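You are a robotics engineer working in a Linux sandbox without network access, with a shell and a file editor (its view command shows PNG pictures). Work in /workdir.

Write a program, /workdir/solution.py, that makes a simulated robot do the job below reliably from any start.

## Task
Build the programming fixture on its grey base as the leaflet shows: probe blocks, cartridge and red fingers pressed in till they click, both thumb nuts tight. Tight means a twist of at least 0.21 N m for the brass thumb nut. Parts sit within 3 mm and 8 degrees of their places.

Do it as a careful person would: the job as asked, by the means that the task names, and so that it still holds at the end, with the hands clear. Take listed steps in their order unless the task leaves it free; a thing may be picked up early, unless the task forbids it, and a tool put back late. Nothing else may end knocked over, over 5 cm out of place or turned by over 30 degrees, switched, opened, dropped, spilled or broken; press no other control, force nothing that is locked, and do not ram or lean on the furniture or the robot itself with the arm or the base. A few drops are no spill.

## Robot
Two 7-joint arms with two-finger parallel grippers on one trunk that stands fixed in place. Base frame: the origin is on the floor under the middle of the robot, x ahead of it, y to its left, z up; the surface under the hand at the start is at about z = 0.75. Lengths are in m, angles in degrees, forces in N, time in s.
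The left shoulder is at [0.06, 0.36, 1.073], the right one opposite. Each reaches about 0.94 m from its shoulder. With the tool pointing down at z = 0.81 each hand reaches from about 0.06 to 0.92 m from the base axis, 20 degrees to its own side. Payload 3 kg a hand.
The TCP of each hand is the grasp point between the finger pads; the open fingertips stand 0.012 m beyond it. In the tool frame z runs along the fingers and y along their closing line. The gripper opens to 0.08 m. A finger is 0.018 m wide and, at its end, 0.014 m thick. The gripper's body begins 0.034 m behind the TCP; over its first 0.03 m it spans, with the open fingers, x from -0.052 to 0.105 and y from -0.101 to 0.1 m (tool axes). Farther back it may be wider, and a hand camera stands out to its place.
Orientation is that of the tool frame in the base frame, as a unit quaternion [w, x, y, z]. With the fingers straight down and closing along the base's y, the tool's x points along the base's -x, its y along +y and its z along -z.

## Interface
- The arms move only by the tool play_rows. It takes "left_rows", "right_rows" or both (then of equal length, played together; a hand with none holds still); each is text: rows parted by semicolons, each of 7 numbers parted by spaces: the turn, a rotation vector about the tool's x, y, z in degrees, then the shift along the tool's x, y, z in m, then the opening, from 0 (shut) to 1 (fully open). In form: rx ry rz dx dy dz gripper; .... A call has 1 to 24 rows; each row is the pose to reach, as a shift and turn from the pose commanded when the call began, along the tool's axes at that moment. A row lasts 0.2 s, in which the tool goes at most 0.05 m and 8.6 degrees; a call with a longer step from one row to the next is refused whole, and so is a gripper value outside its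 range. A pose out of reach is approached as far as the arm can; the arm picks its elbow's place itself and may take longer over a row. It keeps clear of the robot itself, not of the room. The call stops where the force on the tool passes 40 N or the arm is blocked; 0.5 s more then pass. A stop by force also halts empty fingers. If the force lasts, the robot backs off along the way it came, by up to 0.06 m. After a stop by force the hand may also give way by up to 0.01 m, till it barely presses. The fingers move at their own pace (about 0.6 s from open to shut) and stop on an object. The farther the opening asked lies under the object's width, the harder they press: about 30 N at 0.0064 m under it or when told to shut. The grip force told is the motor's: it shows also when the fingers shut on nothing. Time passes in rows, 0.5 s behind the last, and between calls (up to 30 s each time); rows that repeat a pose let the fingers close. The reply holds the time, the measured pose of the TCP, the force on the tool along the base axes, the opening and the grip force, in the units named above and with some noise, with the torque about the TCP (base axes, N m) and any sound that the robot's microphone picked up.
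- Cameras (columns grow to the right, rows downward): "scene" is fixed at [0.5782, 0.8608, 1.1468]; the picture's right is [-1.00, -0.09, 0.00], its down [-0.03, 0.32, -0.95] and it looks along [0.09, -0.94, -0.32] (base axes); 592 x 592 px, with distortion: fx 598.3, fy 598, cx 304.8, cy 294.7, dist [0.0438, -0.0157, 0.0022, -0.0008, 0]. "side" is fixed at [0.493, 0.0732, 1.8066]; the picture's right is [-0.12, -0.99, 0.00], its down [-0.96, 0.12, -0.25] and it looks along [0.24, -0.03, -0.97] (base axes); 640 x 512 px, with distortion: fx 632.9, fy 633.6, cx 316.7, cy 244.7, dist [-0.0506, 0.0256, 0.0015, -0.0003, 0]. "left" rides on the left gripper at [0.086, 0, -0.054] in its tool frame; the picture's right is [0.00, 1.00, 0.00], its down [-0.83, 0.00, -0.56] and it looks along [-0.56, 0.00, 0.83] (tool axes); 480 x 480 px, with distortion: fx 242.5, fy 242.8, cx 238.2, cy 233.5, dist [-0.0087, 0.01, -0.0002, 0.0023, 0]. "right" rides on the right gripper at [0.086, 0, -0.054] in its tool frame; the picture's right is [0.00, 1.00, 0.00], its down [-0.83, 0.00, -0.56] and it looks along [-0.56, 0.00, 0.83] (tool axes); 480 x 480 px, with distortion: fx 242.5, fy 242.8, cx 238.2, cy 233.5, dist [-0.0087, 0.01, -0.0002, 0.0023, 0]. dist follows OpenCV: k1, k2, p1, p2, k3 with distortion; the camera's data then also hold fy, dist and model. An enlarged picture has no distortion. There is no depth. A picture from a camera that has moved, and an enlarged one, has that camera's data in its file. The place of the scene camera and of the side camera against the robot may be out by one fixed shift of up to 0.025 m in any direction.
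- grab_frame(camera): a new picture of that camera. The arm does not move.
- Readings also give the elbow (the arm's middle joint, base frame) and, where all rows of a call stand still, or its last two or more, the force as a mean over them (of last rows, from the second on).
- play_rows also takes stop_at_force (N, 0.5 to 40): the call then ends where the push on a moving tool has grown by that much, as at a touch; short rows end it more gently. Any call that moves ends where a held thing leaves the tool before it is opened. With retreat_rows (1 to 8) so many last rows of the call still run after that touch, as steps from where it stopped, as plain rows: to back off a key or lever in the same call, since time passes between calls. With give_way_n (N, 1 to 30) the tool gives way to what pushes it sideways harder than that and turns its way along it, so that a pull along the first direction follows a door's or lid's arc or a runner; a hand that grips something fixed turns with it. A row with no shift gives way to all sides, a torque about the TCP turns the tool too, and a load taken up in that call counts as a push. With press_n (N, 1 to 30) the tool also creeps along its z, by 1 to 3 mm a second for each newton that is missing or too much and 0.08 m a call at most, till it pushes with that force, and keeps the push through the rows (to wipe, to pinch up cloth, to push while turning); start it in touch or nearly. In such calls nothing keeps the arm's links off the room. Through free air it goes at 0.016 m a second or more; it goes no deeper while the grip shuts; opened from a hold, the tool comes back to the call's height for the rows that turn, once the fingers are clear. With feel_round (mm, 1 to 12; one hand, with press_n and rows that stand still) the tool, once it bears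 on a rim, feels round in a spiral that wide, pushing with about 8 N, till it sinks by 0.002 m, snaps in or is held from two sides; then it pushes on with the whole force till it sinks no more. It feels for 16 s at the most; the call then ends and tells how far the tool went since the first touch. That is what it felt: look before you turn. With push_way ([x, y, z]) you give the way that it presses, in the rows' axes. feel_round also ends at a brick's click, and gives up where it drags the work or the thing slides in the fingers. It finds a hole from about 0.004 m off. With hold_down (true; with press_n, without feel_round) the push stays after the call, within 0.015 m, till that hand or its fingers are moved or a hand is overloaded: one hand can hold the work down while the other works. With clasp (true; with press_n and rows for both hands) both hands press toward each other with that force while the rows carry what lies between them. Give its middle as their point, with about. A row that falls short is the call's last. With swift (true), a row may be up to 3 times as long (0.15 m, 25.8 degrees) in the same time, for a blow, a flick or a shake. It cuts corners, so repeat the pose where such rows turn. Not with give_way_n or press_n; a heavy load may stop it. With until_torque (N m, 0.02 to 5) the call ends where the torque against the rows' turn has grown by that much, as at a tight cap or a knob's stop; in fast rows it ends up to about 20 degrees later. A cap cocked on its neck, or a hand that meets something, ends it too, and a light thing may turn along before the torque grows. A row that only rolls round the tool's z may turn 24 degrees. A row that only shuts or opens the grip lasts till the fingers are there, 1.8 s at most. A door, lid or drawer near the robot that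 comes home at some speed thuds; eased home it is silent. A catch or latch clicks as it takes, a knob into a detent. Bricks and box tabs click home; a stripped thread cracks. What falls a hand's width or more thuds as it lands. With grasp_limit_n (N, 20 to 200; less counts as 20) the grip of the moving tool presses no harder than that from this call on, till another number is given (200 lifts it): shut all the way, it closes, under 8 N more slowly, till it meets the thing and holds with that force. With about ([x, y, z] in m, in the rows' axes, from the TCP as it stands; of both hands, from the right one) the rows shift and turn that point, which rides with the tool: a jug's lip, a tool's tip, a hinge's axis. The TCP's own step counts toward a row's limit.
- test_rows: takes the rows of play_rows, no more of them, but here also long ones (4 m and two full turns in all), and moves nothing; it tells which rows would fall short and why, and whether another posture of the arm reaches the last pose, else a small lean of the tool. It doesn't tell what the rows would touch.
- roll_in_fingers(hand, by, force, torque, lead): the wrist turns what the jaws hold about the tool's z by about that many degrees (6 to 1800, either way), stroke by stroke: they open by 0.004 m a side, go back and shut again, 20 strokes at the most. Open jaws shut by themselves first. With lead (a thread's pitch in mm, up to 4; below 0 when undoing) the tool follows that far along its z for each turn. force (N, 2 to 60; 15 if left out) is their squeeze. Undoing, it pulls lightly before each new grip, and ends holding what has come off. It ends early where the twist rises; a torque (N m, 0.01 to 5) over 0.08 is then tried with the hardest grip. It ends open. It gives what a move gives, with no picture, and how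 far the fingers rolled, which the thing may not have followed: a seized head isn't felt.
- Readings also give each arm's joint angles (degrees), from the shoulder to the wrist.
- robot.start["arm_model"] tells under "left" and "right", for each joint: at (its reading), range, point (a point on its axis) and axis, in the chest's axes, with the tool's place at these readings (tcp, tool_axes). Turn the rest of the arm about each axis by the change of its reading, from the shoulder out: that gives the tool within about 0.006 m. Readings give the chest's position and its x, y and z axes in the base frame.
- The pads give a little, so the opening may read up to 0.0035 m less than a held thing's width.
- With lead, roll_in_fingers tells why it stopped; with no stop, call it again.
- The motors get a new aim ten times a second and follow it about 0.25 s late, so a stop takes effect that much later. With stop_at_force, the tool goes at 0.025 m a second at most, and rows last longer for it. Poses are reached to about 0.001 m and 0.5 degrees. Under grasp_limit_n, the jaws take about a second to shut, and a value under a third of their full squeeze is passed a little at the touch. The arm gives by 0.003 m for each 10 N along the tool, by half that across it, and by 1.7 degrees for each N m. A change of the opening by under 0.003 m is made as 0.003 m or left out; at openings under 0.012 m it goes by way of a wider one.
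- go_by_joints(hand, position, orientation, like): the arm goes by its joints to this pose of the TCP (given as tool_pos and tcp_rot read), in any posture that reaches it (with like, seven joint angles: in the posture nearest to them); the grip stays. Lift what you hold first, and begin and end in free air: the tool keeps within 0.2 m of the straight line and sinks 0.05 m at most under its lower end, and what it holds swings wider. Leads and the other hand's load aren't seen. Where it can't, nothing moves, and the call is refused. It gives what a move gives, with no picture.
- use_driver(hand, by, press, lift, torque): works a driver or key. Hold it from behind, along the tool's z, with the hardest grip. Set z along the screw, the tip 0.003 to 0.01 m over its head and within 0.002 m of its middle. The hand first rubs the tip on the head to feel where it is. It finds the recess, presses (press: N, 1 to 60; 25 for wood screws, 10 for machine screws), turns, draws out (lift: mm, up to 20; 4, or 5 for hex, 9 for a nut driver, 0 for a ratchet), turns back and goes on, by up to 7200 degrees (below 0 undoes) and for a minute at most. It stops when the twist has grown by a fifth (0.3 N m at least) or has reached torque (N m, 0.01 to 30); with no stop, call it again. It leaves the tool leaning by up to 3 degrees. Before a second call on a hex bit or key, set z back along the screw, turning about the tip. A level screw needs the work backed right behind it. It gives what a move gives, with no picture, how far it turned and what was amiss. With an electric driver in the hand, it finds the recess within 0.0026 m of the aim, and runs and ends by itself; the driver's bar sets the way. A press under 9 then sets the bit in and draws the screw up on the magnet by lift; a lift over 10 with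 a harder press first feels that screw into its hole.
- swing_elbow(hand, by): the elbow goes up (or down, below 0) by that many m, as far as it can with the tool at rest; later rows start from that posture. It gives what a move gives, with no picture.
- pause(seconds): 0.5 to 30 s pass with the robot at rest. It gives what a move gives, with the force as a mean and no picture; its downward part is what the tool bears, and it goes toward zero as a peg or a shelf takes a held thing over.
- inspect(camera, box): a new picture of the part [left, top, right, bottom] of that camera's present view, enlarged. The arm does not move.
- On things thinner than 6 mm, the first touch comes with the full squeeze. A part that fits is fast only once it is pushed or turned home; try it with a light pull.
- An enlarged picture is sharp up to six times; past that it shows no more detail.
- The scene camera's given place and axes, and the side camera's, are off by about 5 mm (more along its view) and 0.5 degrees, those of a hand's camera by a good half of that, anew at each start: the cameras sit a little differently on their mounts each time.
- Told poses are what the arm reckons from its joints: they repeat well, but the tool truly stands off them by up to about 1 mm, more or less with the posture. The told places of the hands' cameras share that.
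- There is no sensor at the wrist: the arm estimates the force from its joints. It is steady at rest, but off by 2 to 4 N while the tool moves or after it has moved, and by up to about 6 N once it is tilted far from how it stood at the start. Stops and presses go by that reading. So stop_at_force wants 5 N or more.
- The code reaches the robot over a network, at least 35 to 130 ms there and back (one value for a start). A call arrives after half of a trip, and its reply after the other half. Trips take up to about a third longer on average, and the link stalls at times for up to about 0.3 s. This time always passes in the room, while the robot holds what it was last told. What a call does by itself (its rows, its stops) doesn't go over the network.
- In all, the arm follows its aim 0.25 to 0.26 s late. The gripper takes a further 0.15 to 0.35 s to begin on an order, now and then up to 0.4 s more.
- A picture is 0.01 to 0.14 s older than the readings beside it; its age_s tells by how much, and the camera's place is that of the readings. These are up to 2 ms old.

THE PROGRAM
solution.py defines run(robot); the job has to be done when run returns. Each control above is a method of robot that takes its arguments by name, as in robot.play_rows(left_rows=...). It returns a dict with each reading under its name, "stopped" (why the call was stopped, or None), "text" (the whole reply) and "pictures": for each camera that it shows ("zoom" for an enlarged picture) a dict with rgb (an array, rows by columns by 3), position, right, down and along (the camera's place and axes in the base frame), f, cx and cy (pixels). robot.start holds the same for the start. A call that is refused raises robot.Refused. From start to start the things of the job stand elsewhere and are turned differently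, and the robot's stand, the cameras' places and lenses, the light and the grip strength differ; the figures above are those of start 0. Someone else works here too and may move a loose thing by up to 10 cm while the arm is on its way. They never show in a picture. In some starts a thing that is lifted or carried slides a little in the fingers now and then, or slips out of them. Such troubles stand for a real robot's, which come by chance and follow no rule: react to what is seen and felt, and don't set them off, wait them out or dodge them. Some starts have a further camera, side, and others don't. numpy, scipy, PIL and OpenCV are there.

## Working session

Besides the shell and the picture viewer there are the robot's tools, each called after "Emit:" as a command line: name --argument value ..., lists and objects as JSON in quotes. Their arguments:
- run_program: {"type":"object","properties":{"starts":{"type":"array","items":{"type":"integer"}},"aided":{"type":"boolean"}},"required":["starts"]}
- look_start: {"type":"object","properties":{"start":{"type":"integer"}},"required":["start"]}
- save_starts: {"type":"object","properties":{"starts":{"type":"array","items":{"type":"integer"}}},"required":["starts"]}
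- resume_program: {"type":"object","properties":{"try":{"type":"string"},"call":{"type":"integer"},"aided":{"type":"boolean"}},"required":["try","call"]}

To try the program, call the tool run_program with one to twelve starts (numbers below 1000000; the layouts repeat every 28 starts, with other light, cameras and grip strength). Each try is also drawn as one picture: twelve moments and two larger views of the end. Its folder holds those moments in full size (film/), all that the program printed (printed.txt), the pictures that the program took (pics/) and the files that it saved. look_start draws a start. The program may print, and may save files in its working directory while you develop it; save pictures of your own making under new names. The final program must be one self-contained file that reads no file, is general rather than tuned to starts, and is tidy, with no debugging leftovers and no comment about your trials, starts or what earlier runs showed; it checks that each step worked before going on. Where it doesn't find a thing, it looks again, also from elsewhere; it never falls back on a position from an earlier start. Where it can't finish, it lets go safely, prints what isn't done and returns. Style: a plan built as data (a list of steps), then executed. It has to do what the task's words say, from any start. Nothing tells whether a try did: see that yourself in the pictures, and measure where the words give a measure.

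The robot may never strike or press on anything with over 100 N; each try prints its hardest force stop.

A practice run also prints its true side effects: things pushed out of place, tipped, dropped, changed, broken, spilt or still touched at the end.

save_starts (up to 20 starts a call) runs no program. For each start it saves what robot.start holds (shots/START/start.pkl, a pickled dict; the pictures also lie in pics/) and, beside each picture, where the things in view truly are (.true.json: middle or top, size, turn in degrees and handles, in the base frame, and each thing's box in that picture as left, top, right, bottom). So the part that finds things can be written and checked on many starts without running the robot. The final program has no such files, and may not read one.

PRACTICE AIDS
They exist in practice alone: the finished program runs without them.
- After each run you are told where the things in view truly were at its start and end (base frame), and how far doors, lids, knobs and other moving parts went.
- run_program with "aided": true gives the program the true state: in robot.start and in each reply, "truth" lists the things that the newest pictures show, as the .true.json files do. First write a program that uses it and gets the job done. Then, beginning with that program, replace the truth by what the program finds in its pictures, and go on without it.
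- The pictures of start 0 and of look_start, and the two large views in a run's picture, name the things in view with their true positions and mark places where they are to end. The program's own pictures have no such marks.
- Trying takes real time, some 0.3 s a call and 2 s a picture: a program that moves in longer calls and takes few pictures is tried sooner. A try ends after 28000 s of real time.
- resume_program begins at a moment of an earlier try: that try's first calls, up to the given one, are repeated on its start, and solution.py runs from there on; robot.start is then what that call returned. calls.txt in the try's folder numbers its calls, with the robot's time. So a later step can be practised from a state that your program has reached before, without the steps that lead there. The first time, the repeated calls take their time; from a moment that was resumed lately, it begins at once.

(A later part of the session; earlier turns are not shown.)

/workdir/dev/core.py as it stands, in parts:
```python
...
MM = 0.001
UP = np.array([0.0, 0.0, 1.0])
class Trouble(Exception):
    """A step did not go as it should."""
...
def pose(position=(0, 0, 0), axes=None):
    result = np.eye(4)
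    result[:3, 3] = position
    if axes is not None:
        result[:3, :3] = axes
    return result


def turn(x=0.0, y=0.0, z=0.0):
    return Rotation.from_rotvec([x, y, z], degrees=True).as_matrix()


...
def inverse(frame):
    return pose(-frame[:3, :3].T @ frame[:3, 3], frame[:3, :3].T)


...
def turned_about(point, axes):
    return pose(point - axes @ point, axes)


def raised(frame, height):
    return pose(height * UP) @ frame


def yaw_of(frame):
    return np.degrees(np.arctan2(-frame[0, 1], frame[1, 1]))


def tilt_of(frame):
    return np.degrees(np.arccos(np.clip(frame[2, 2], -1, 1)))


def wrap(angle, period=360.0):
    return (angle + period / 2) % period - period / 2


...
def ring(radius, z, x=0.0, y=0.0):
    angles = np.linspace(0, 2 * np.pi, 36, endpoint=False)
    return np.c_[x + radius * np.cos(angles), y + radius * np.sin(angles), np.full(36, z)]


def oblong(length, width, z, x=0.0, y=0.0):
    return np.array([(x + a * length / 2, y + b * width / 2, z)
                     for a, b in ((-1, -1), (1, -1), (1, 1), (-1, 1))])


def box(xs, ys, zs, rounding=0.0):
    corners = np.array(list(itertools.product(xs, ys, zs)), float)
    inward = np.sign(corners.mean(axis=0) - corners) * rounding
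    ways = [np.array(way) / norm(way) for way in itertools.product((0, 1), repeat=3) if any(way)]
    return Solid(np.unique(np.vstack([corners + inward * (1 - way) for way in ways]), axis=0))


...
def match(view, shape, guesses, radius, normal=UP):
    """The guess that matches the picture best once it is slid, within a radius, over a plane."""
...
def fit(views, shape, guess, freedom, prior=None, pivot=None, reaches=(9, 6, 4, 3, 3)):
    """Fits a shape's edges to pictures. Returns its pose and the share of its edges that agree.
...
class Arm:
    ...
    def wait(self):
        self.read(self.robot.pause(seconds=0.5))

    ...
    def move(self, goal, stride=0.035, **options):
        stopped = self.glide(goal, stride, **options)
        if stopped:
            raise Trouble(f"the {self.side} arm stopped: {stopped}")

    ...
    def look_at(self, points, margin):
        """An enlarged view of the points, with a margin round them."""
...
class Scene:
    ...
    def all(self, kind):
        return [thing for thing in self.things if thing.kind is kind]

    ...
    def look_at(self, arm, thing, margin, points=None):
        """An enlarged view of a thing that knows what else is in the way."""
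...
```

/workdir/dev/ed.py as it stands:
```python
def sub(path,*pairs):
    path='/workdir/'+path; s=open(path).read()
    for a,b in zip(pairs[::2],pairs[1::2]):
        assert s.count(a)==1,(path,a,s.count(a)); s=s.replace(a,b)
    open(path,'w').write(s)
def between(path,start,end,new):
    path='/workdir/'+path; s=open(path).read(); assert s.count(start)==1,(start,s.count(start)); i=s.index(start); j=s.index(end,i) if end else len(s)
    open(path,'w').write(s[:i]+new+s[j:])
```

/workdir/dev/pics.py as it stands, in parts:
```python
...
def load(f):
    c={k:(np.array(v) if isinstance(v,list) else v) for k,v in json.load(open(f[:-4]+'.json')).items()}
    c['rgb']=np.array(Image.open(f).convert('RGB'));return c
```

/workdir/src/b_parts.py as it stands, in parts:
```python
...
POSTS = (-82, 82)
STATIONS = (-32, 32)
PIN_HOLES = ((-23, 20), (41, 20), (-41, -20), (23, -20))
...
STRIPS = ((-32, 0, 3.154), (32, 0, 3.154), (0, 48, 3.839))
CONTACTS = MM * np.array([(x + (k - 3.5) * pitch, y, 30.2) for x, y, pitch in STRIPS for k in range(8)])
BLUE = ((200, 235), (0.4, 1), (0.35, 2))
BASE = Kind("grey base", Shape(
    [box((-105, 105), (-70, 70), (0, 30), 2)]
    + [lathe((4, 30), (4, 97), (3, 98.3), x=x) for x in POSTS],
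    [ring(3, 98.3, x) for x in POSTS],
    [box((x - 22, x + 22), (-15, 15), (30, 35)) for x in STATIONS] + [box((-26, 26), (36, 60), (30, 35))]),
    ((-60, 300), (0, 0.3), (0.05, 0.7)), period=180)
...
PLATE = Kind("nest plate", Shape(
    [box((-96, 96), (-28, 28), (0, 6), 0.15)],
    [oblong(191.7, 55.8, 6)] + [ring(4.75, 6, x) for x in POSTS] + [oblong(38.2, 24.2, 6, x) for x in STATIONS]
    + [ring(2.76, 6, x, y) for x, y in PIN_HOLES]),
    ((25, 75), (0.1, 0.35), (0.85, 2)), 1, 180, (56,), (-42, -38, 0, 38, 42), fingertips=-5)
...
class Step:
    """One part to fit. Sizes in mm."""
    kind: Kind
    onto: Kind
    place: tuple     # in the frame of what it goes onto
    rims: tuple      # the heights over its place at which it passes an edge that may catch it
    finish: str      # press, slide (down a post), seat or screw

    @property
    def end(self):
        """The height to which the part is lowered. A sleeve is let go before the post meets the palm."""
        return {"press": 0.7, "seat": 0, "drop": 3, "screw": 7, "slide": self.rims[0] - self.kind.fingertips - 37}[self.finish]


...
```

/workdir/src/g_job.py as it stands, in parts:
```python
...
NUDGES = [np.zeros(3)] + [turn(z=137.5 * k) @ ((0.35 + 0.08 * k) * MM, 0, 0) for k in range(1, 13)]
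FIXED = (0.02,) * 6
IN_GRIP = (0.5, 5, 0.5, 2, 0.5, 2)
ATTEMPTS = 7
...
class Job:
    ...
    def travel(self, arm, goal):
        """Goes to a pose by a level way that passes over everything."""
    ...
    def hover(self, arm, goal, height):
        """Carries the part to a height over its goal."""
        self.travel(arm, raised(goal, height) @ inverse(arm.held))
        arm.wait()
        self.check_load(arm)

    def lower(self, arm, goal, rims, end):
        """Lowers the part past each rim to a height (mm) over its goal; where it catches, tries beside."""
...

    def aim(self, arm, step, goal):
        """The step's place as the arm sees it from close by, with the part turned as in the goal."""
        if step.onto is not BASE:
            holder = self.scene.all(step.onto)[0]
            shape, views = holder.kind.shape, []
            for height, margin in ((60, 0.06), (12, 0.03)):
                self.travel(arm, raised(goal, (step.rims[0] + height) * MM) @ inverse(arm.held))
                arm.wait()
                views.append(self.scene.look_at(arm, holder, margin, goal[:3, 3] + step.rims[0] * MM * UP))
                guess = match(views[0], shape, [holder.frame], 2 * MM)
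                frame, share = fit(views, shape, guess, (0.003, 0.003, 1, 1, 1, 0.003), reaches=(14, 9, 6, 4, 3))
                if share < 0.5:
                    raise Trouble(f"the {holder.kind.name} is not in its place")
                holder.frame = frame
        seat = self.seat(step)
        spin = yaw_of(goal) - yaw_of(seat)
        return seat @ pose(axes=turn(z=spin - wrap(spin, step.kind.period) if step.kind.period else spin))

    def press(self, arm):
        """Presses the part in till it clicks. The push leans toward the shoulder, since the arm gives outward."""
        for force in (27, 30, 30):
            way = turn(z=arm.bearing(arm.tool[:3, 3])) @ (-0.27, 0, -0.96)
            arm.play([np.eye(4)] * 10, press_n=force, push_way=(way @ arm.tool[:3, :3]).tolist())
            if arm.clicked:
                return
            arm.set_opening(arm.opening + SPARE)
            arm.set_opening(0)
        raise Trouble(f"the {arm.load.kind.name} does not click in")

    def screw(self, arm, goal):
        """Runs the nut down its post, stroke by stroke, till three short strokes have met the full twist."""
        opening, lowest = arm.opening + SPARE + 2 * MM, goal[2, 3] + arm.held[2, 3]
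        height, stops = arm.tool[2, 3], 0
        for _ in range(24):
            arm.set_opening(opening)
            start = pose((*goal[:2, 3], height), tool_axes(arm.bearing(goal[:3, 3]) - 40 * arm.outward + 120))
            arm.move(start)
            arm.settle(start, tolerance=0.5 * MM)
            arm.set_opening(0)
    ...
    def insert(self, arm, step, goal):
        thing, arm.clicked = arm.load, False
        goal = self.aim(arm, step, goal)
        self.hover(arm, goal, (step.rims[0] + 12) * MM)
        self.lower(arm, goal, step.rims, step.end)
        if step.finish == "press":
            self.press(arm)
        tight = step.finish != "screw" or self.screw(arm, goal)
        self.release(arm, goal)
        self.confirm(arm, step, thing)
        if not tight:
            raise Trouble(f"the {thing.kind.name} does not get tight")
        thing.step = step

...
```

```bash
cd /workdir; cat src/e_scene.py src/f_grips.py; cat dev/build.py dev/debug.py dev/ed.py dev/lg.sh dev/calls.sh
```

```text
# ---------------------------------------------------------------- what stands where

WORK_AREA = np.array([(0.46, -0.62), (0.98, 0.62)])
ON_PLANE = (0.01, 0.01, 10, 10, 10, 0.01)
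NEAR_PLANE = (0.05, 0.05, 10, 5, 5, 1)


def in_work_area(points):
    return ((points[..., :2] > WORK_AREA[0]) & (points[..., :2] < WORK_AREA[1])).all(axis=-1)


def colour_mask(rgb, white, colour):
    hsv = cv2.cvtColor((rgb / white).astype(np.float32), cv2.COLOR_RGB2HSV)
    hsv[..., 0] = wrap(hsv[..., 0] - 120) + 120
    low, high = np.transpose(colour)
    return ((hsv >= low) & (hsv <= high)).all(axis=-1)


def silhouette(view, thing):
    mask = np.zeros(view.rgb.shape[:2], np.uint8)
    for solid in thing.kind.shape.solids:
        pixels = view.project(apply(thing.frame, solid.corners)).round().astype(np.int32)
        cv2.fillConvexPoly(mask, cv2.convexHull(pixels), 1)
    return mask > 0


def contact_pixels(view, height):
    """The 24 gold contacts in the order of CONTACTS, or None unless all of them show."""
    gold = ndimage.gaussian_filter(view.rgb[..., 0] - view.rgb[..., 2], 0.6)
    gold -= np.median(gold)
    labels, count = ndimage.label(gold > np.maximum(35, 0.55 * ndimage.maximum_filter(gold, 9)))
    areas = np.bincount(labels.ravel())
    kept = [label for label in range(1, count + 1) if 8 < areas[label] < 500]
    if len(kept) < 24:
        return None
    pixels = np.array(ndimage.center_of_mass(gold.clip(min=0), ndimage.maximum_filter(labels, 3), kept))[:, ::-1]
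    points = view.on_plane(pixels, height * UP)
    linked = np.linalg.matrix_power(norm(points[:, None] - points) < 5.5 * MM, 16)
    strips = [np.flatnonzero(row) for row in np.unique(linked, axis=0) if row.sum() == 8]
    if len(strips) != 3:
        return None
    strips.sort(key=lambda strip: norm(np.ptp(points[strip], axis=0)))
    along = points @ np.cross(points[strips[2]].mean(axis=0) - points[np.ravel(strips)].mean(axis=0), UP)
    order = [group[np.argsort(along[group])] for group in (np.ravel(strips[:2]), strips[2])]
    return pixels[np.concatenate(order)]


@dataclass
class Sighting:
    """A view of the base's contacts, with the arm's readings."""
    view: View
    pixels: np.ndarray
    told: np.ndarray
    joints: np.ndarray

    def misses(self, tool, mount, base):
        local = apply(inverse(tool @ mount) @ base, CONTACTS)
        return (self.view.centre + self.view.focal * local[:, :2] / local[:, 2:] - self.pixels).ravel()

    def weights(self, base):
        """Weighs the misses, allowing for the pixels' noise and for the slight play of the whole hand."""
        plays = [pose(play[:3], turn(*play[3:])) for play in np.eye(7, 6, -1) * np.repeat([0.12 * MM, 0.02], 3)]
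        misses = np.array([self.misses(self.told @ play, TOLD_MOUNT, base) for play in plays])
        slopes = misses[1:] - misses[0]
        return np.linalg.inv(np.linalg.cholesky(slopes.T @ slopes + 0.01 * np.eye(self.pixels.size)))


def solve_arm(arm, sightings, table):
    """The camera's true mount, the joints' errors and the base's pose; None if the sightings disagree."""
    seen = sightings[0].view.on_plane(sightings[0].pixels, (table + CONTACTS[0, 2]) * UP)
    guess = pose((*seen[:16, :2].mean(axis=0), table), turn(z=np.degrees(np.arctan2(*(seen[15] - seen[0])[1::-1]))))
    weighed = [(sighting, sighting.weights(guess)) for sighting in sightings]
    spread = np.repeat([4 * MM, 0.3, 0.25, 50 * MM, 10], [3, 3, 7, 3, 1])

    def unpack(values):
        shift, swing, errors, place, (yaw,) = np.split(values * spread, [3, 6, 13, 16])
        return TOLD_MOUNT @ pose(shift, turn(*swing)), errors, guess @ pose(place, turn(z=yaw))

    def misses(values):
        mount, errors, base = unpack(values)
        return np.array([weights @ sighting.misses(arm.corrected(sighting.told, sighting.joints, errors), mount, base)
                         for sighting, weights in weighed])

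    while len(weighed) >= 8:
        values = least_squares(lambda values: np.r_[values, misses(values).ravel()], np.zeros(17), max_nfev=6).x
        scatter = misses(values).std(axis=1)
        if scatter.max() < min(2.2 * np.median(scatter), 6):
            return unpack(values)
        del weighed[scatter.argmax()]
    return None


class Scene:
    """The things found so far."""

    def __init__(self):
        self.table = 0.75
        self.things = []

    def all(self, kind):
        return [thing for thing in self.things if thing.kind is kind]

    def missing(self, kinds=KINDS):
        return [kind for kind in kinds if len(self.all(kind)) < kind.count]

    def forget(self, thing):
        self.things = [other for other in self.things if other is not thing]

    def cloud(self, without=None):
        return np.vstack([np.zeros((0, 3))] + [apply(thing.frame, thing.kind.shape.cloud)
                                               for thing in self.things if thing is not without])

    def look_at(self, arm, thing, margin, points=None):
        """An enlarged view of a thing that knows what else is in the way."""
        view = arm.look_at(apply(thing.frame, thing.kind.shape.corners) if points is None else points, margin)
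        if arm.load:
            arm.load.frame = arm.tool @ arm.held
        view.blockers += [(other.frame, other.kind.shape.bulk, (0.5 if other is arm.load else -0.7) * MM)
                          for other in self.things if other is not thing
                          and norm(other.middle - thing.middle) < 0.06 + other.kind.shape.size.max() / 2
                          + thing.kind.shape.size.max() / 2]
        return view

    def floor_under(self, kind, point):
        """The height at which a thing of this kind would stand at a point."""
        if kind.widths:
            for thing in self.all(RACK) + self.all(BASE) + self.all(TRAY):
                top = thing.kind.shape.solids[0].corners.max(axis=0)
                if thing.covers(point):
                    on_rails = thing.kind is TRAY and kind in (PLATE, BAR)
                    return self.table + (RAIL_HEIGHT if on_rails else top[2])
        return self.table

    def white(self, view):
        """The table's colour in a wide view."""
        pixels = np.mgrid[0:view.size[0]:8, 0:int(0.6 * view.size[1]):8].reshape(2, -1).T
        pixels = pixels[in_work_area(view.on_plane(pixels.astype(float), self.table * UP))]
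        colours = view.rgb[pixels[:, 1], pixels[:, 0]]
        return np.median(colours[colours.min(axis=1) >= np.median(colours.min(axis=1))], axis=0)

    def spots(self, view, white, kind):
        """Places in a wide view where a thing of this kind may be, the likeliest first."""
        if kind.colour:
            mask = colour_mask(view.rgb, white, kind.colour)
            if not kind.widths:
                mask = ndimage.binary_fill_holes(ndimage.binary_opening(mask, iterations=kind is BASE and 3 or 1))
        else:
            blue = colour_mask(view.rgb, white, BLUE)
            mask = ndimage.binary_closing(blue, iterations=10) & ~blue
        for thing in self.things:
            if thing.kind.widths or not kind.widths:
                mask &= ~ndimage.binary_dilation(silhouette(view, thing), iterations=2)
        groups = ndimage.binary_closing(mask, iterations=25) | mask if kind is TRAY else mask
        labels, count = ndimage.label(groups)
        found = []
        for label in np.flatnonzero(np.bincount(labels.ravel())[1:] >= 8) + 1:
            pixels = np.argwhere(labels == label)[:, ::-1].astype(float)
            lift = kind.shape.solids[0].corners[:, 2].mean() - kind.shank * MM
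            point = view.on_plane(pixels.mean(axis=0), (self.table + 0.03 + lift) * UP)[0]
            point = view.on_plane(pixels, (self.floor_under(kind, point) + lift) * UP)
            point = np.r_[cv2.minAreaRect(point[:, :2].astype(np.float32))[0], point[0, 2]]
            corners = point + kind.shape.solids[0].corners - kind.shape.solids[0].corners.mean(axis=0)
            ratio = len(pixels) / cv2.contourArea(cv2.convexHull(view.project(corners).astype(np.float32)))
            if 0.25 < ratio < 2.2 and in_work_area(point) and view.shows(point[None])[0]:
                found.append((abs(np.log(ratio)), point - (lift + kind.shank * MM) * UP))
        places = [point for _, point in sorted(found, key=lambda entry: entry[0])][:kind.count + 3]
        if kind is PIN:
            holes = [apply(rack.frame, MM * np.array((x, 0, 30 - kind.shank)))
                     for rack in self.all(RACK) for x in RACK_HOLES]
            places = [hole for hole in holes if view.shows(hole[None])[0]]
        return places

    def taken(self, kind, point):
        return kind.widths and any(thing.kind.widths and thing.kind.shape.size.max() < 0.1
                                   and norm((thing.middle - point)[:2]) < 0.012 for thing in self.things)

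    def survey(self, arm, kinds=KINDS):
        """Looks for the things that are still missing, from where the arm is."""
        wide = arm.look()
        white = self.white(wide)
        for kind in self.missing(kinds):
            for point in self.spots(wide, white, kind):
                if not self.missing([kind]) or self.taken(kind, point):
                    continue
                thing = Thing(kind, pose(point, turn(z=-90)))
                size = kind.shape.size.max()
                view = self.look_at(arm, thing, 0.01 + size / 8)
                yaws = np.arange(0, max(kind.period, 1), 2 if size > 0.1 else 6) - 90 - kind.period / 2
                guess = match(view, kind.shape, [pose(point, turn(z=yaw)) for yaw in yaws], 0.008 + size / 10)
                thing.frame, share = fit([view], kind.shape, guess, ON_PLANE, reaches=(9, 6, 4, 3))
                if share > 0.55:
                    self.things.append(thing)

    def measure(self, arm, thing, radius, earlier=()):
        """Measures a thing anew from close by. Returns the views used, or None if it isn't there."""
        view = self.look_at(arm, thing, radius + 2 * MM)
        shape = thing.kind.shape
        frame, share = fit([view], shape, match(view, shape, [thing.frame], radius), ON_PLANE)
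        views = [view]
        if earlier:
            middle = apply(frame, shape.middle)
            crossing = triangulate([earlier[-1], view], [thing.middle, middle])
            both, agreement = fit([*earlier, view], shape, pose(crossing - middle) @ frame, NEAR_PLANE)
            if agreement > max(share - 0.15, 0.6):
                frame, share, views = both, agreement, [*earlier, view]
        if share < 0.45:
            return None
        thing.frame = frame
        return views
# ---------------------------------------------------------------- choosing grips

SPARE = 7 * MM    # how much wider than a part the fingers open


@dataclass
class Transfer:
    """One arm's way to take a thing and set it down elsewhere."""
    cost: float
    arm: Arm
    grasp: np.ndarray    # the tool's pose in the thing's frame
    width: float
    goal: np.ndarray     # the thing's pose at the end


def clearance(tool, opening, cloud, table):
    """The least distance from the hand to the points, the table and the leaflet behind the work."""
    fingertips = apply(tool, fingers_at(opening)[0].corners)[:, 2].min()
    local = apply(inverse(tool), cloud)
    beside = local[(cloud[:, 2] > fingertips - 0.8 * MM) & (norm(local) < 0.07)]
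    corners = apply(tool, HAND_CORNERS)
    above = local[cloud[:, 2] > corners[:, 2].min() - 0.012]
    behind = max(tool[0, 3] + 0.04, 0.85) - (corners[:, 0] - 0.6 * (corners[:, 2] - table)).max()
    gaps = [solid.distance(beside) + 2 * MM for solid in fingers_at(opening)]
    gaps += [solid.distance(above) for solid in HAND]
    return np.concatenate([*gaps, [behind, corners[:, 2].min() - table]]).min()


def reachable(arm, tool, cloud, table):
    return arm.slack(tool) > 2 * MM and clearance(tool, arm.opening + SPARE, cloud, table) > 1.5 * MM


def pose_cost(arm, tool, width, cloud, table):
    """How awkward a tool pose is; infinite where it is out of reach or hits something."""
    slack = arm.slack(tool)
    if slack < 6 * MM:
        return np.inf
    gap = clearance(tool, width + SPARE, cloud, table)
    if gap < 3 * MM:
        return np.inf
    twist = arm.split(tool)[1] - arm.bearing(tool[:3, 3])
    sight = apply(tool, np.linspace(TOLD_MOUNT[:3, 3], (0.03, 0, -0.01), 12))
    blocked = norm(cloud[cloud[:, 2] > sight[-1, 2] - 0.012, None] - sight).min(initial=1) < 0.012
    return (max(25 - slack / MM, 0) / 9) ** 2 + (max(10 - gap / MM, 0) / 3) ** 2 + (twist / 90) ** 2 + 2 * blocked


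def grasp_pose(kind, yaw, lean, offset):
    """The tool's pose in an upright part's frame, with the pads' lower halves on its axis."""
    axes = tool_axes(yaw, lean)
    position = offset * MM * np.array([1.0, 0, 0]) - 7 * MM * axes[:, 2]
    position[2] = MM * (kind.fingertips - 12 * axes[2, 2] + 8 * abs(axes[2, 0]))
    return pose(position, axes)


def best_transfer(arm, kind, start, goal, cloud, table, upright=False, height=0.0):
    """The least awkward transfer between two poses, let go at a height over the second."""
    clouds = [cloud[norm(cloud[:, :2] - frame[:2, 3]) < 0.14 + max(kind.offsets) * MM] for frame in (start, goal)]
    best = Transfer(np.inf, arm, None, 0.0, goal)
    if kind.period:
        sides = [([yaw + 90 * index], width * MM) for index, width in enumerate(kind.widths) for yaw in (0, 180)]
    else:
        sides = [(range(0, 360, 10), kind.widths[0] * MM)]
    for lean in [0] if upright else sorted(range(-32, 33, 4), key=abs):
        for (yaws, width), offset in itertools.product(sides, kind.offsets):
            cost = (lean / 16) ** 2 + (offset / 40) ** 2
            if cost > best.cost:
                continue
            grasps = [grasp_pose(kind, yaw, lean, offset) for yaw in yaws]
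            taking = [pose_cost(arm, start @ grasp, width, clouds[0], table) for grasp in grasps]
            if cost + min(taking) > best.cost:
                continue
            setting = [pose_cost(arm, raised(goal @ grasp, height), width, clouds[1], table) for grasp in grasps]
            cost += min(taking) + min(setting)
            if cost < best.cost:
                grasp = grasps[np.argmin(taking)]
                best = Transfer(cost, arm, grasp, width, goal @ grasps[np.argmin(setting)] @ inverse(grasp))
    return best


import sys,glob,pickle
s=''.join(open(f).read() for f in sorted(glob.glob('/workdir/src/*.py')))
open('/workdir/dev/core.py','w').write(s)
if len(sys.argv)>1:
    d=open('/workdir/dev/debug.py').read()
    if len(sys.argv)>3:
        st=pickle.load(open(f'/workdir/runs/{sys.argv[2]}/log.pkl','rb'))['states'][int(sys.argv[3])]
        d=d.replace('_RESUME = None',f"_RESUME = (({sys.argv[3]},{sys.argv[4] if len(sys.argv)>4 else 99}), {st!r})");print('resume at call',st['call'])
    s+=d
    if sys.argv[1].endswith('.py'): s+=open(sys.argv[1]).read()
open('/workdir/solution.py','w').write(s);compile(s,'s','exec')


# ======== debug hooks (development only)
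import pickle as _pk, time as _time, traceback as _tb, sys as _sys, io as _io
np.set_printoptions(precision=2, suppress=True, linewidth=170)
_LOG = []; _FITS = []; _S = dict(n=0, truth=None, clock=0, job=None); _STATES = {}
_print = print
def print(*a, **k):
    b = _io.StringIO(); _print(*a, file=b); _LOG.append(f"[{_S['n']}] " + b.getvalue().rstrip())
    if not b.getvalue().startswith(' '): _print(f"[{_S['n']}]", *a)
def _log(*a): print(' ', *a)
def _pp(T): return f"{T[:3,3]*1e3} r{rotvec(T[:3,:3])}"
class _Robot:
    def __init__(s, r): s.r = r; s.start = r.start; s.Refused = r.Refused
    def __getattr__(s, name):
        def call(**kw):
            _S['n'] += 1
            rep = getattr(s.r, name)(**kw)
            if rep.get('truth'): _S['truth'] = rep['truth']
            if 'clock' in rep:
                _S['clock'] = rep['clock']
                side = kw.get('hand') or ('left' if 'left_rows' in kw else 'right' if 'right_rows' in kw else _S['job'].busy.side if _S['job'] and _S['job'].busy and ('heard' in rep['text']) else None)
                if side:
                    extra = [l for l in rep['text'].split('\n') if not l.startswith(('left_', 'right_', 'chest', 'clock')) and 'joints allow' not in l]
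                    opts = {k: (np.round(v, 2).tolist() if isinstance(v, list) else v) for k, v in kw.items() if not k.endswith('_rows')}
                    _log('  call', name[:4], side[0], len(kw.get(side + '_rows', '').split(';')), opts or '', 't', rep['clock'], np.array(rep[side + '_tool_pos']) * 1e3, 'F', rep[side + '_force'], *(['Tz', rep[side + '_ft_torque'][2]] if 'until_torque' in kw else []), 'o', rep[side + '_opening'], rep[side + '_grasp_force'], 'j4', rep[side + '_joint angles'][3], 'j7', rep[side + '_joint angles'][6], 'STOP' if rep['stopped'] else '', [l[:110] for l in extra if 'as much as was asked' not in l] or '')
            return rep
        return call
_fit = fit
def fit(views, shape, guess, freedom, prior=None, pivot=None, **kw):
    T, q = _fit(views, shape, guess, freedom, prior, pivot, **kw)
    name = next((k.name for k in KINDS if k.shape is shape), '?'); who = _sys._getframe(1).f_code.co_name
    ref = guess if prior is None else prior; ax = np.eye(3) if pivot is None else pivot[:3, :3]
    m = apply(T, shape.middle); tr = ''; lift = 0.004 * T[:3, 2] * (name == 'probe block')
    th = _S['truth']; th = th.get('things') if isinstance(th, dict) else th
    c = [t for t in th or [] if name in t['name'] or name == 'red finger' and 'red' in t['name']]
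    if c:
        t = min(c, key=lambda t: norm(m - t['centre'])); tr = f"true-err {(m + lift - t['centre'])*1e3} tilt {t['tilt']}"
    _log(f' fit#{len(_FITS)}', who, name, len(views), f'q={q:.2f}', m * 1e3, f'yaw {yaw_of(T):.2f} tilt {tilt_of(T):.1f}', 'd', ax.T @ (m - apply(ref, shape.middle)) * 1e3, ax.T @ rotvec(T[:3, :3] @ ref[:3, :3].T), tr)
    v = views[-1]; p, n = v.edges(shape, T)
    _FITS.append(dict(call=v.call, calls=[w.call for w in views], who=who, name=name, q=q, T=T, guess=guess, prior=prior, pivot=None if pivot is None else pivot.copy(), freedom=freedom, px=v.project(apply(T, p)).astype(np.float32), truth=c))
    return T, q
_VIEWS = {}
_view = Arm.view
def _v(self, picture):
    v = _view(self, picture); v.call = _S['n']
    _VIEWS[v.call] = dict(camera=v.camera, tool=self.tool.copy(), opening=self.opening, joints=self.joints, side=self.side, things=[(t.kind.name, t.frame) for t in _S['job'].scene.things], truth=_S['truth'])
    return v
Arm.view = _v
_solve = solve_arm
def solve_arm(a, s, t):
    r = _solve(a, s, t); _log('calib', len(s), r and (_pp(inverse(TOLD_MOUNT) @ r[0]), r[1], _pp(r[2]))); return r
def _wrap(name, after=None):
    f = getattr(Job, name)
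    def g(self, *a, **k):
        _S['job'] = self
        if name == 'carry_out':
            _log('=== step', PLAN.index(a[0]), a[0].kind.name, 'clock', _S['clock'], 'real', round(_time.time() - _T0))
            _STATES[PLAN.index(a[0])] = dict(call=_S['n'], model=self.robot.start['arm_model'], table=self.scene.table, busy=self.busy.side, things=[(KINDS.index(t.kind), t.frame.tolist(), PLAN.index(t.step) if t.step else None) for t in self.scene.things], arms={s: (x.mount.tolist(), x.anchor.tolist(), x.joint_errors.tolist()) for s, x in self.arms.items()})
        r = f(self, *a, **k)
        if after: after(self, r)
        return r
    setattr(Job, name, g)
def _routed(self, r):
    for t in r[1]:
        e = t.goal @ t.grasp
        _log('route', r[0].middle * 1e3, t.arm.side, f'cost {t.cost:.1f} width {t.width} lean {np.degrees(np.arcsin(-e[2,0])):.0f} yaw {yaw_of(r[0].frame@t.grasp):.0f} -> {yaw_of(e):.0f} slack {t.arm.slack(e)*1e3:.0f} at', t.grasp[:3, 3] * 1e3)
_wrap('route', _routed); _wrap('carry_out'); _wrap('prepare', lambda s, r: _log('missing', [k.name for k in s.scene.missing()]))
_T0 = _time.time(); _run = run
_RESUME = None
def run(robot):
    robot = _Robot(robot)
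    if _RESUME:
        k, st = _RESUME; _S['n'] = st['call']
        robot.start = dict(robot.pause(seconds=0.5)); robot.start['arm_model'] = st['model']; robot.start['pictures'] = {s: robot.grab_frame(camera=s)['pictures'][s] for s in ('left', 'right')}
        def prep(self):
            _S['job'] = self; self.scene.table = st['table']; self.busy = self.arms[st['busy']]
            self.scene.things = [Thing(KINDS[a], np.array(b), None if c is None else PLAN[c]) for a, b, c in st['things']]
            for s, (c, b, e) in st['arms'].items(): a = self.arms[s]; a.mount = np.array(c); a.anchor = np.array(b); a.joint_errors = np.array(e); a.wait()
        Job.prepare = prep; co = Job.carry_out
        Job.carry_out = lambda self, step: co(self, step) if k[0] <= PLAN.index(step) <= k[1] else None
    try: _run(robot)
    except Exception: print('CRASH', _tb.format_exc()[-900:])
    finally:
        _print('real', round(_time.time() - _T0))
        open('log.txt', 'w').write('\n'.join(_LOG) + '\n'); _pk.dump(dict(fits=_FITS, views=_VIEWS, states=_STATES), open('log.pkl', 'wb'))
def sub(path,*pairs):
    path='/workdir/'+path; s=open(path).read()
    for a,b in zip(pairs[::2],pairs[1::2]):
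        assert s.count(a)==1,(path,a,s.count(a)); s=s.replace(a,b)
    open(path,'w').write(s)
def between(path,start,end,new):
    path='/workdir/'+path; s=open(path).read(); assert s.count(start)==1,(start,s.count(start)); i=s.index(start); j=s.index(end,i) if end else len(s)
    open(path,'w').write(s[:i]+new+s[j:])
#!/bin/bash
# lg.sh RUN FROMSTEP TOSTEP [grep pattern]
awk "/=== step $2 /,/=== step $3 /" /workdir/runs/$1/log.txt | sed -e 's/ j4.*j7 [-0-9.]*//' -e 's/  */ /g' -e 's/\[ /[/g' -e 's/ \]/]/g' -e "s/'stop_at_force'/sf/" -e 's/call play //' -e 's/ t [0-9.]* / /' | cut -c1-${W:-260} | grep -E "${4:-.}"
#!/bin/bash
# calls.sh RUN FROMCALL TOCALL [pattern]
awk -v a=$2 -v b=$3 '{c=substr($1,2)+0} c>=a&&c<=b' /workdir/runs/$1/log.txt | sed -e 's/ j4.*j7 [-0-9.]*//' -e 's/  */ /g' -e 's/\[ /[/g' -e 's/ \]/]/g' -e "s/'stop_at_force'/sf/" -e 's/call play //' -e 's/ t [0-9.]* / /' -e 's/ yaw [-0-9.]*//' | cut -c1-${W:-200} | grep -E "${4:-.}"
```

```bash
cd /workdir; cat > /tmp/e1.py <<'EOF'
import sys; sys.path.insert(0,'/workdir/dev')
from ed import *
sub('src/b_parts.py',
 "y, 30.2) for", "y, 30.4) for",
 """    [box((-96, 96), (-28, 28), (0, 6), 0.15)],
    [oblong(191.7, 55.8, 6)] + [ring(4.75, 6, x) for x in POSTS] + [oblong(38.2, 24.2, 6, x) for x in STATIONS]
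    + [ring(2.76, 6, x, y) for x, y in PIN_HOLES]),""",
 """    [box((-96, 96), (-28, 28), (0.55, 5.85), 0.1)],
    [ring(4.75, 5.85, x) for x in POSTS] + [oblong(38.2, 24.2, 5.85, x) for x in STATIONS]
    + [ring(2.76, 5.85, x, y) for x, y in PIN_HOLES]),""",
 '"drop": 3,', '"drop": 6.3,',
 "# press, slide (down a post), seat or screw", "# press, slide (down a post), seat, drop or screw")
between('src/g_job.py', "    def aim(self", "    def press(self", '''    def aim(self, arm, step, goal):
        """The step's place as the arm sees it from close by, with the part turned as in the goal."""
        if step.onto is not BASE:
            holder = self.scene.all(step.onto)[0]
            self.travel(arm, raised(goal, (step.rims[0] + 50) * MM) @ inverse(arm.held))
            arm.wait()
            view = self.scene.look_at(arm, holder, 0.06, goal[:3, 3] + step.rims[0] * MM * UP)
            guess = match(view, holder.kind.shape, [holder.frame], 2 * MM)
            frame, share = fit([view], holder.kind.shape, guess, ON_POSTS, reaches=(14, 9, 6, 4, 3))
            if share < 0.5:
                raise Trouble(f"the {holder.kind.name} is not in its place")
            holder.frame = frame
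        seat = self.seat(step)
        spin = yaw_of(goal) - yaw_of(seat)
        return seat @ pose(axes=turn(z=spin - wrap(spin, step.kind.period) if step.kind.period else spin))

    def enter(self, arm, step, goal):
        self.hover(arm, goal, (step.rims[0] + 12) * MM)
        self.lower(arm, goal, step.rims, step.end)

    def tipped(self, arm, plate):
        """Whether the plate, which rocks on its sleeves, is being pushed down on one side."""
        view = self.scene.look_at(arm, plate, 6 * MM)
        guesses = [plate.frame @ turned_about(np.array([0, -9 * MM * np.sign(angle), 0]), turn(x=angle))
                   for angle in (0, -4, 4, -9, 9)]
        fits = [fit([view], plate.kind.shape, guess, ROCKING, pivot=plate.frame) for guess in guesses]
        return tilt_of(max(fits, key=lambda result: result[1])[0]) > 2.5

    def drop(self, arm, step, goal):
        """Hangs a pin in its hole without bearing on the plate, whose rocking would fling the others out."""
        for nudge in NUDGES:
            if not self.tipped(arm, self.scene.all(step.onto)[0]):
                return arm.move(raised(arm.tool, -3 * MM), MM)
            arm.move(raised(arm.tool, 6 * MM), MM)
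            self.enter(arm, step, pose(nudge) @ self.aim(arm, step, goal))
        raise Trouble(f"the {arm.load.kind.name} does not find its hole")

''')
sub('src/g_job.py',
 """        self.hover(arm, goal, (step.rims[0] + 12) * MM)
        self.lower(arm, goal, step.rims, step.end)
        if step.finish == "press":
            self.press(arm)
""", """        self.enter(arm, step, goal)
        if step.finish == "press":
            self.press(arm)
        if step.finish == "drop":
            self.drop(arm, step, goal)
""",
 "IN_GRIP = (", "ON_POSTS = (0.003, 0.003, 1, 1, 1, 0.003)\nROCKING = (5, 0.01, 0.5, 1, 1, 0.5)\nIN_GRIP = (")
EOF
python3 /tmp/e1.py && python3 dev/build.py debug && echo ok; cat dev/x_pin.py | head -40; cat dev/trace.py; cat dev/rl.py; cat dev/show.py
```

```text
ok

def _pins(arm):
    arm.look(); t = _S['truth']; t = t['things'] if isinstance(t, dict) else t
    return [(round(x['centre'][2] * 1e3) - 802, x['tilt']) for x in t if 'pin' in x['name']]
def _insert(self, arm, step, goal):
    goal = self.aim(arm, step, goal); self.hover(arm, goal, 0.02)
    for k, (dx, dy) in enumerate([(0, 0), (0, 0), (.5, 0), (-.5, 0), (0, .5), (0, -.5), (0,0), (.9, 0), (-.9, 0), (0, .9), (0, -.9), (1.6, 0), (-1.6, 0), (0, 1.6), (0, -1.6)]):
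        goal = self.aim(arm, step, goal)
        a = pose((dx * MM, dy * MM, 10.5 * MM)) @ goal @ inverse(arm.held)
        arm.settle(a, arm.held[None, :3, 3], 0.2 * MM); out = []
        for d in (4.5, 3):
            arm.glide(raised(arm.tool, -d * MM), 1.2 * MM, stop_at_force=7); p = _pins(arm)
            out.append(f"{((arm.tool @ arm.held) - goal)[:3, 3] / MM} {p}")
        arm.move(raised(arm.tool, 9 * MM), 1.2 * MM)
        _log('X', dx, dy, *out, _pins(arm)); self.check_load(arm)
    raise SystemError
Job.insert = _insert
"""trace.py RUN NAME: changes of the true places of things of that name near the base"""
import sys; sys.path.insert(0,'/workdir/dev')
from rl import *
R=Run(sys.argv[1]);seen=set();st={v['call']:k for k,v in R.log['states'].items()};prev=None
for c in sorted(R.views):
    T=R.views[c]['truth'] or [];T=T['things'] if isinstance(T,dict) else T
    now=[(tuple(int(round(x*1e3)) for x in t['centre']),t['tilt']) for t in T if sys.argv[2] in t['name'] and -0.1<t['centre'][1]<0.18]
    key=[(p[0]//3,p[1]//3,p[2]//3,t//5) for p,t in now]
    if set(key)-seen: print(c,'step',max([k for cc,k in st.items() if cc<=c],default=-1),now)
    seen|=set(key)
"""Run loader: R=Run('010_start0'); R.picture(call), R.view(call)"""
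import sys,pickle,glob,json,os; sys.path.insert(0,'/workdir/dev')
import numpy as np
from PIL import Image
class Run:
    def __init__(s,name):
        s.dir='/workdir/runs/'+name; s.log=pickle.load(open(s.dir+'/log.pkl','rb')); s.fits=s.log['fits']; s.views=s.log['views']
        files=sorted([f for f in glob.glob(s.dir+'/pics/*.png') if not os.path.basename(f).startswith('000_')],key=lambda f:int(os.path.basename(f).split('_')[0]))
        calls=sorted(s.views)
        if len(files)<len(calls): print('pictures missing',len(files),len(calls)); s.files=dict(zip(calls,files))
        else: s.files=dict(zip(calls,files[len(files)-len(calls):]))
    def rgb(s,c): return np.array(Image.open(s.files[c]).convert('RGB'))
    def picture(s,c):
        p=json.load(open(s.files[c][:-4]+'.json')); p['rgb']=s.rgb(c)
        if 'f' not in p: p['f']=p['fx']
        return p
    def view(s,c):
        import core
        v=s.views[c]
        return core.View(s.picture(c),v['camera'],[(v['tool'],core.fingers_at(v['opening'])+core.HAND[:1],0.4e-3)])
    def full(s,c,name,near=None):
        """view with all other things as blockers"""
        import core
        v=s.view(c);K={k.name:k for k in core.KINDS};T=s.views[c]['things']
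        own=[f for n,f in T if n==name];own=min(own,key=lambda f:np.linalg.norm(f[:3,3]-near[:3,3])) if near is not None and own else own[0] if own else near
        v.blockers+=[(f,K[n].shape.bulk,-0.7e-3) for n,f in T if f is not own and np.linalg.norm(f[:3,3]-own[:3,3])<0.16]
        return v
"""show.py RUN SIZE item...  (item: fit number, or cN for the picture of call N)"""
import sys; sys.path.insert(0,'/workdir/dev')
from montage import montage
from rl import *
os.path.exists('/workdir/dev/m.png') and os.remove('/workdir/dev/m.png')
R=Run(sys.argv[1]);F=R.fits;ims=[];lab=[];S=int(sys.argv[2])
for a in sys.argv[3:]:
    f=None if a[0]=='c' else F[int(a)];c=int(a[1:]) if f is None else f['call']
    c=min(R.views,key=lambda k:abs(k-c-0.1));im=R.rgb(c)
    if f:
        for u in f['px']: im[int(round(u[1])):int(round(u[1]))+(2 if S<450 else 1),int(round(u[0])):int(round(u[0]))+(2 if S<450 else 1)]=(255,0,255)
    ims.append(Image.fromarray(im));lab.append(a if f is None else f"{a} c{c} {f['who']} {f['name']} {f['q']:.2f}")
montage(ims,'/workdir/dev/m.png',min(len(ims),1600//S),(S,S),lab)
```

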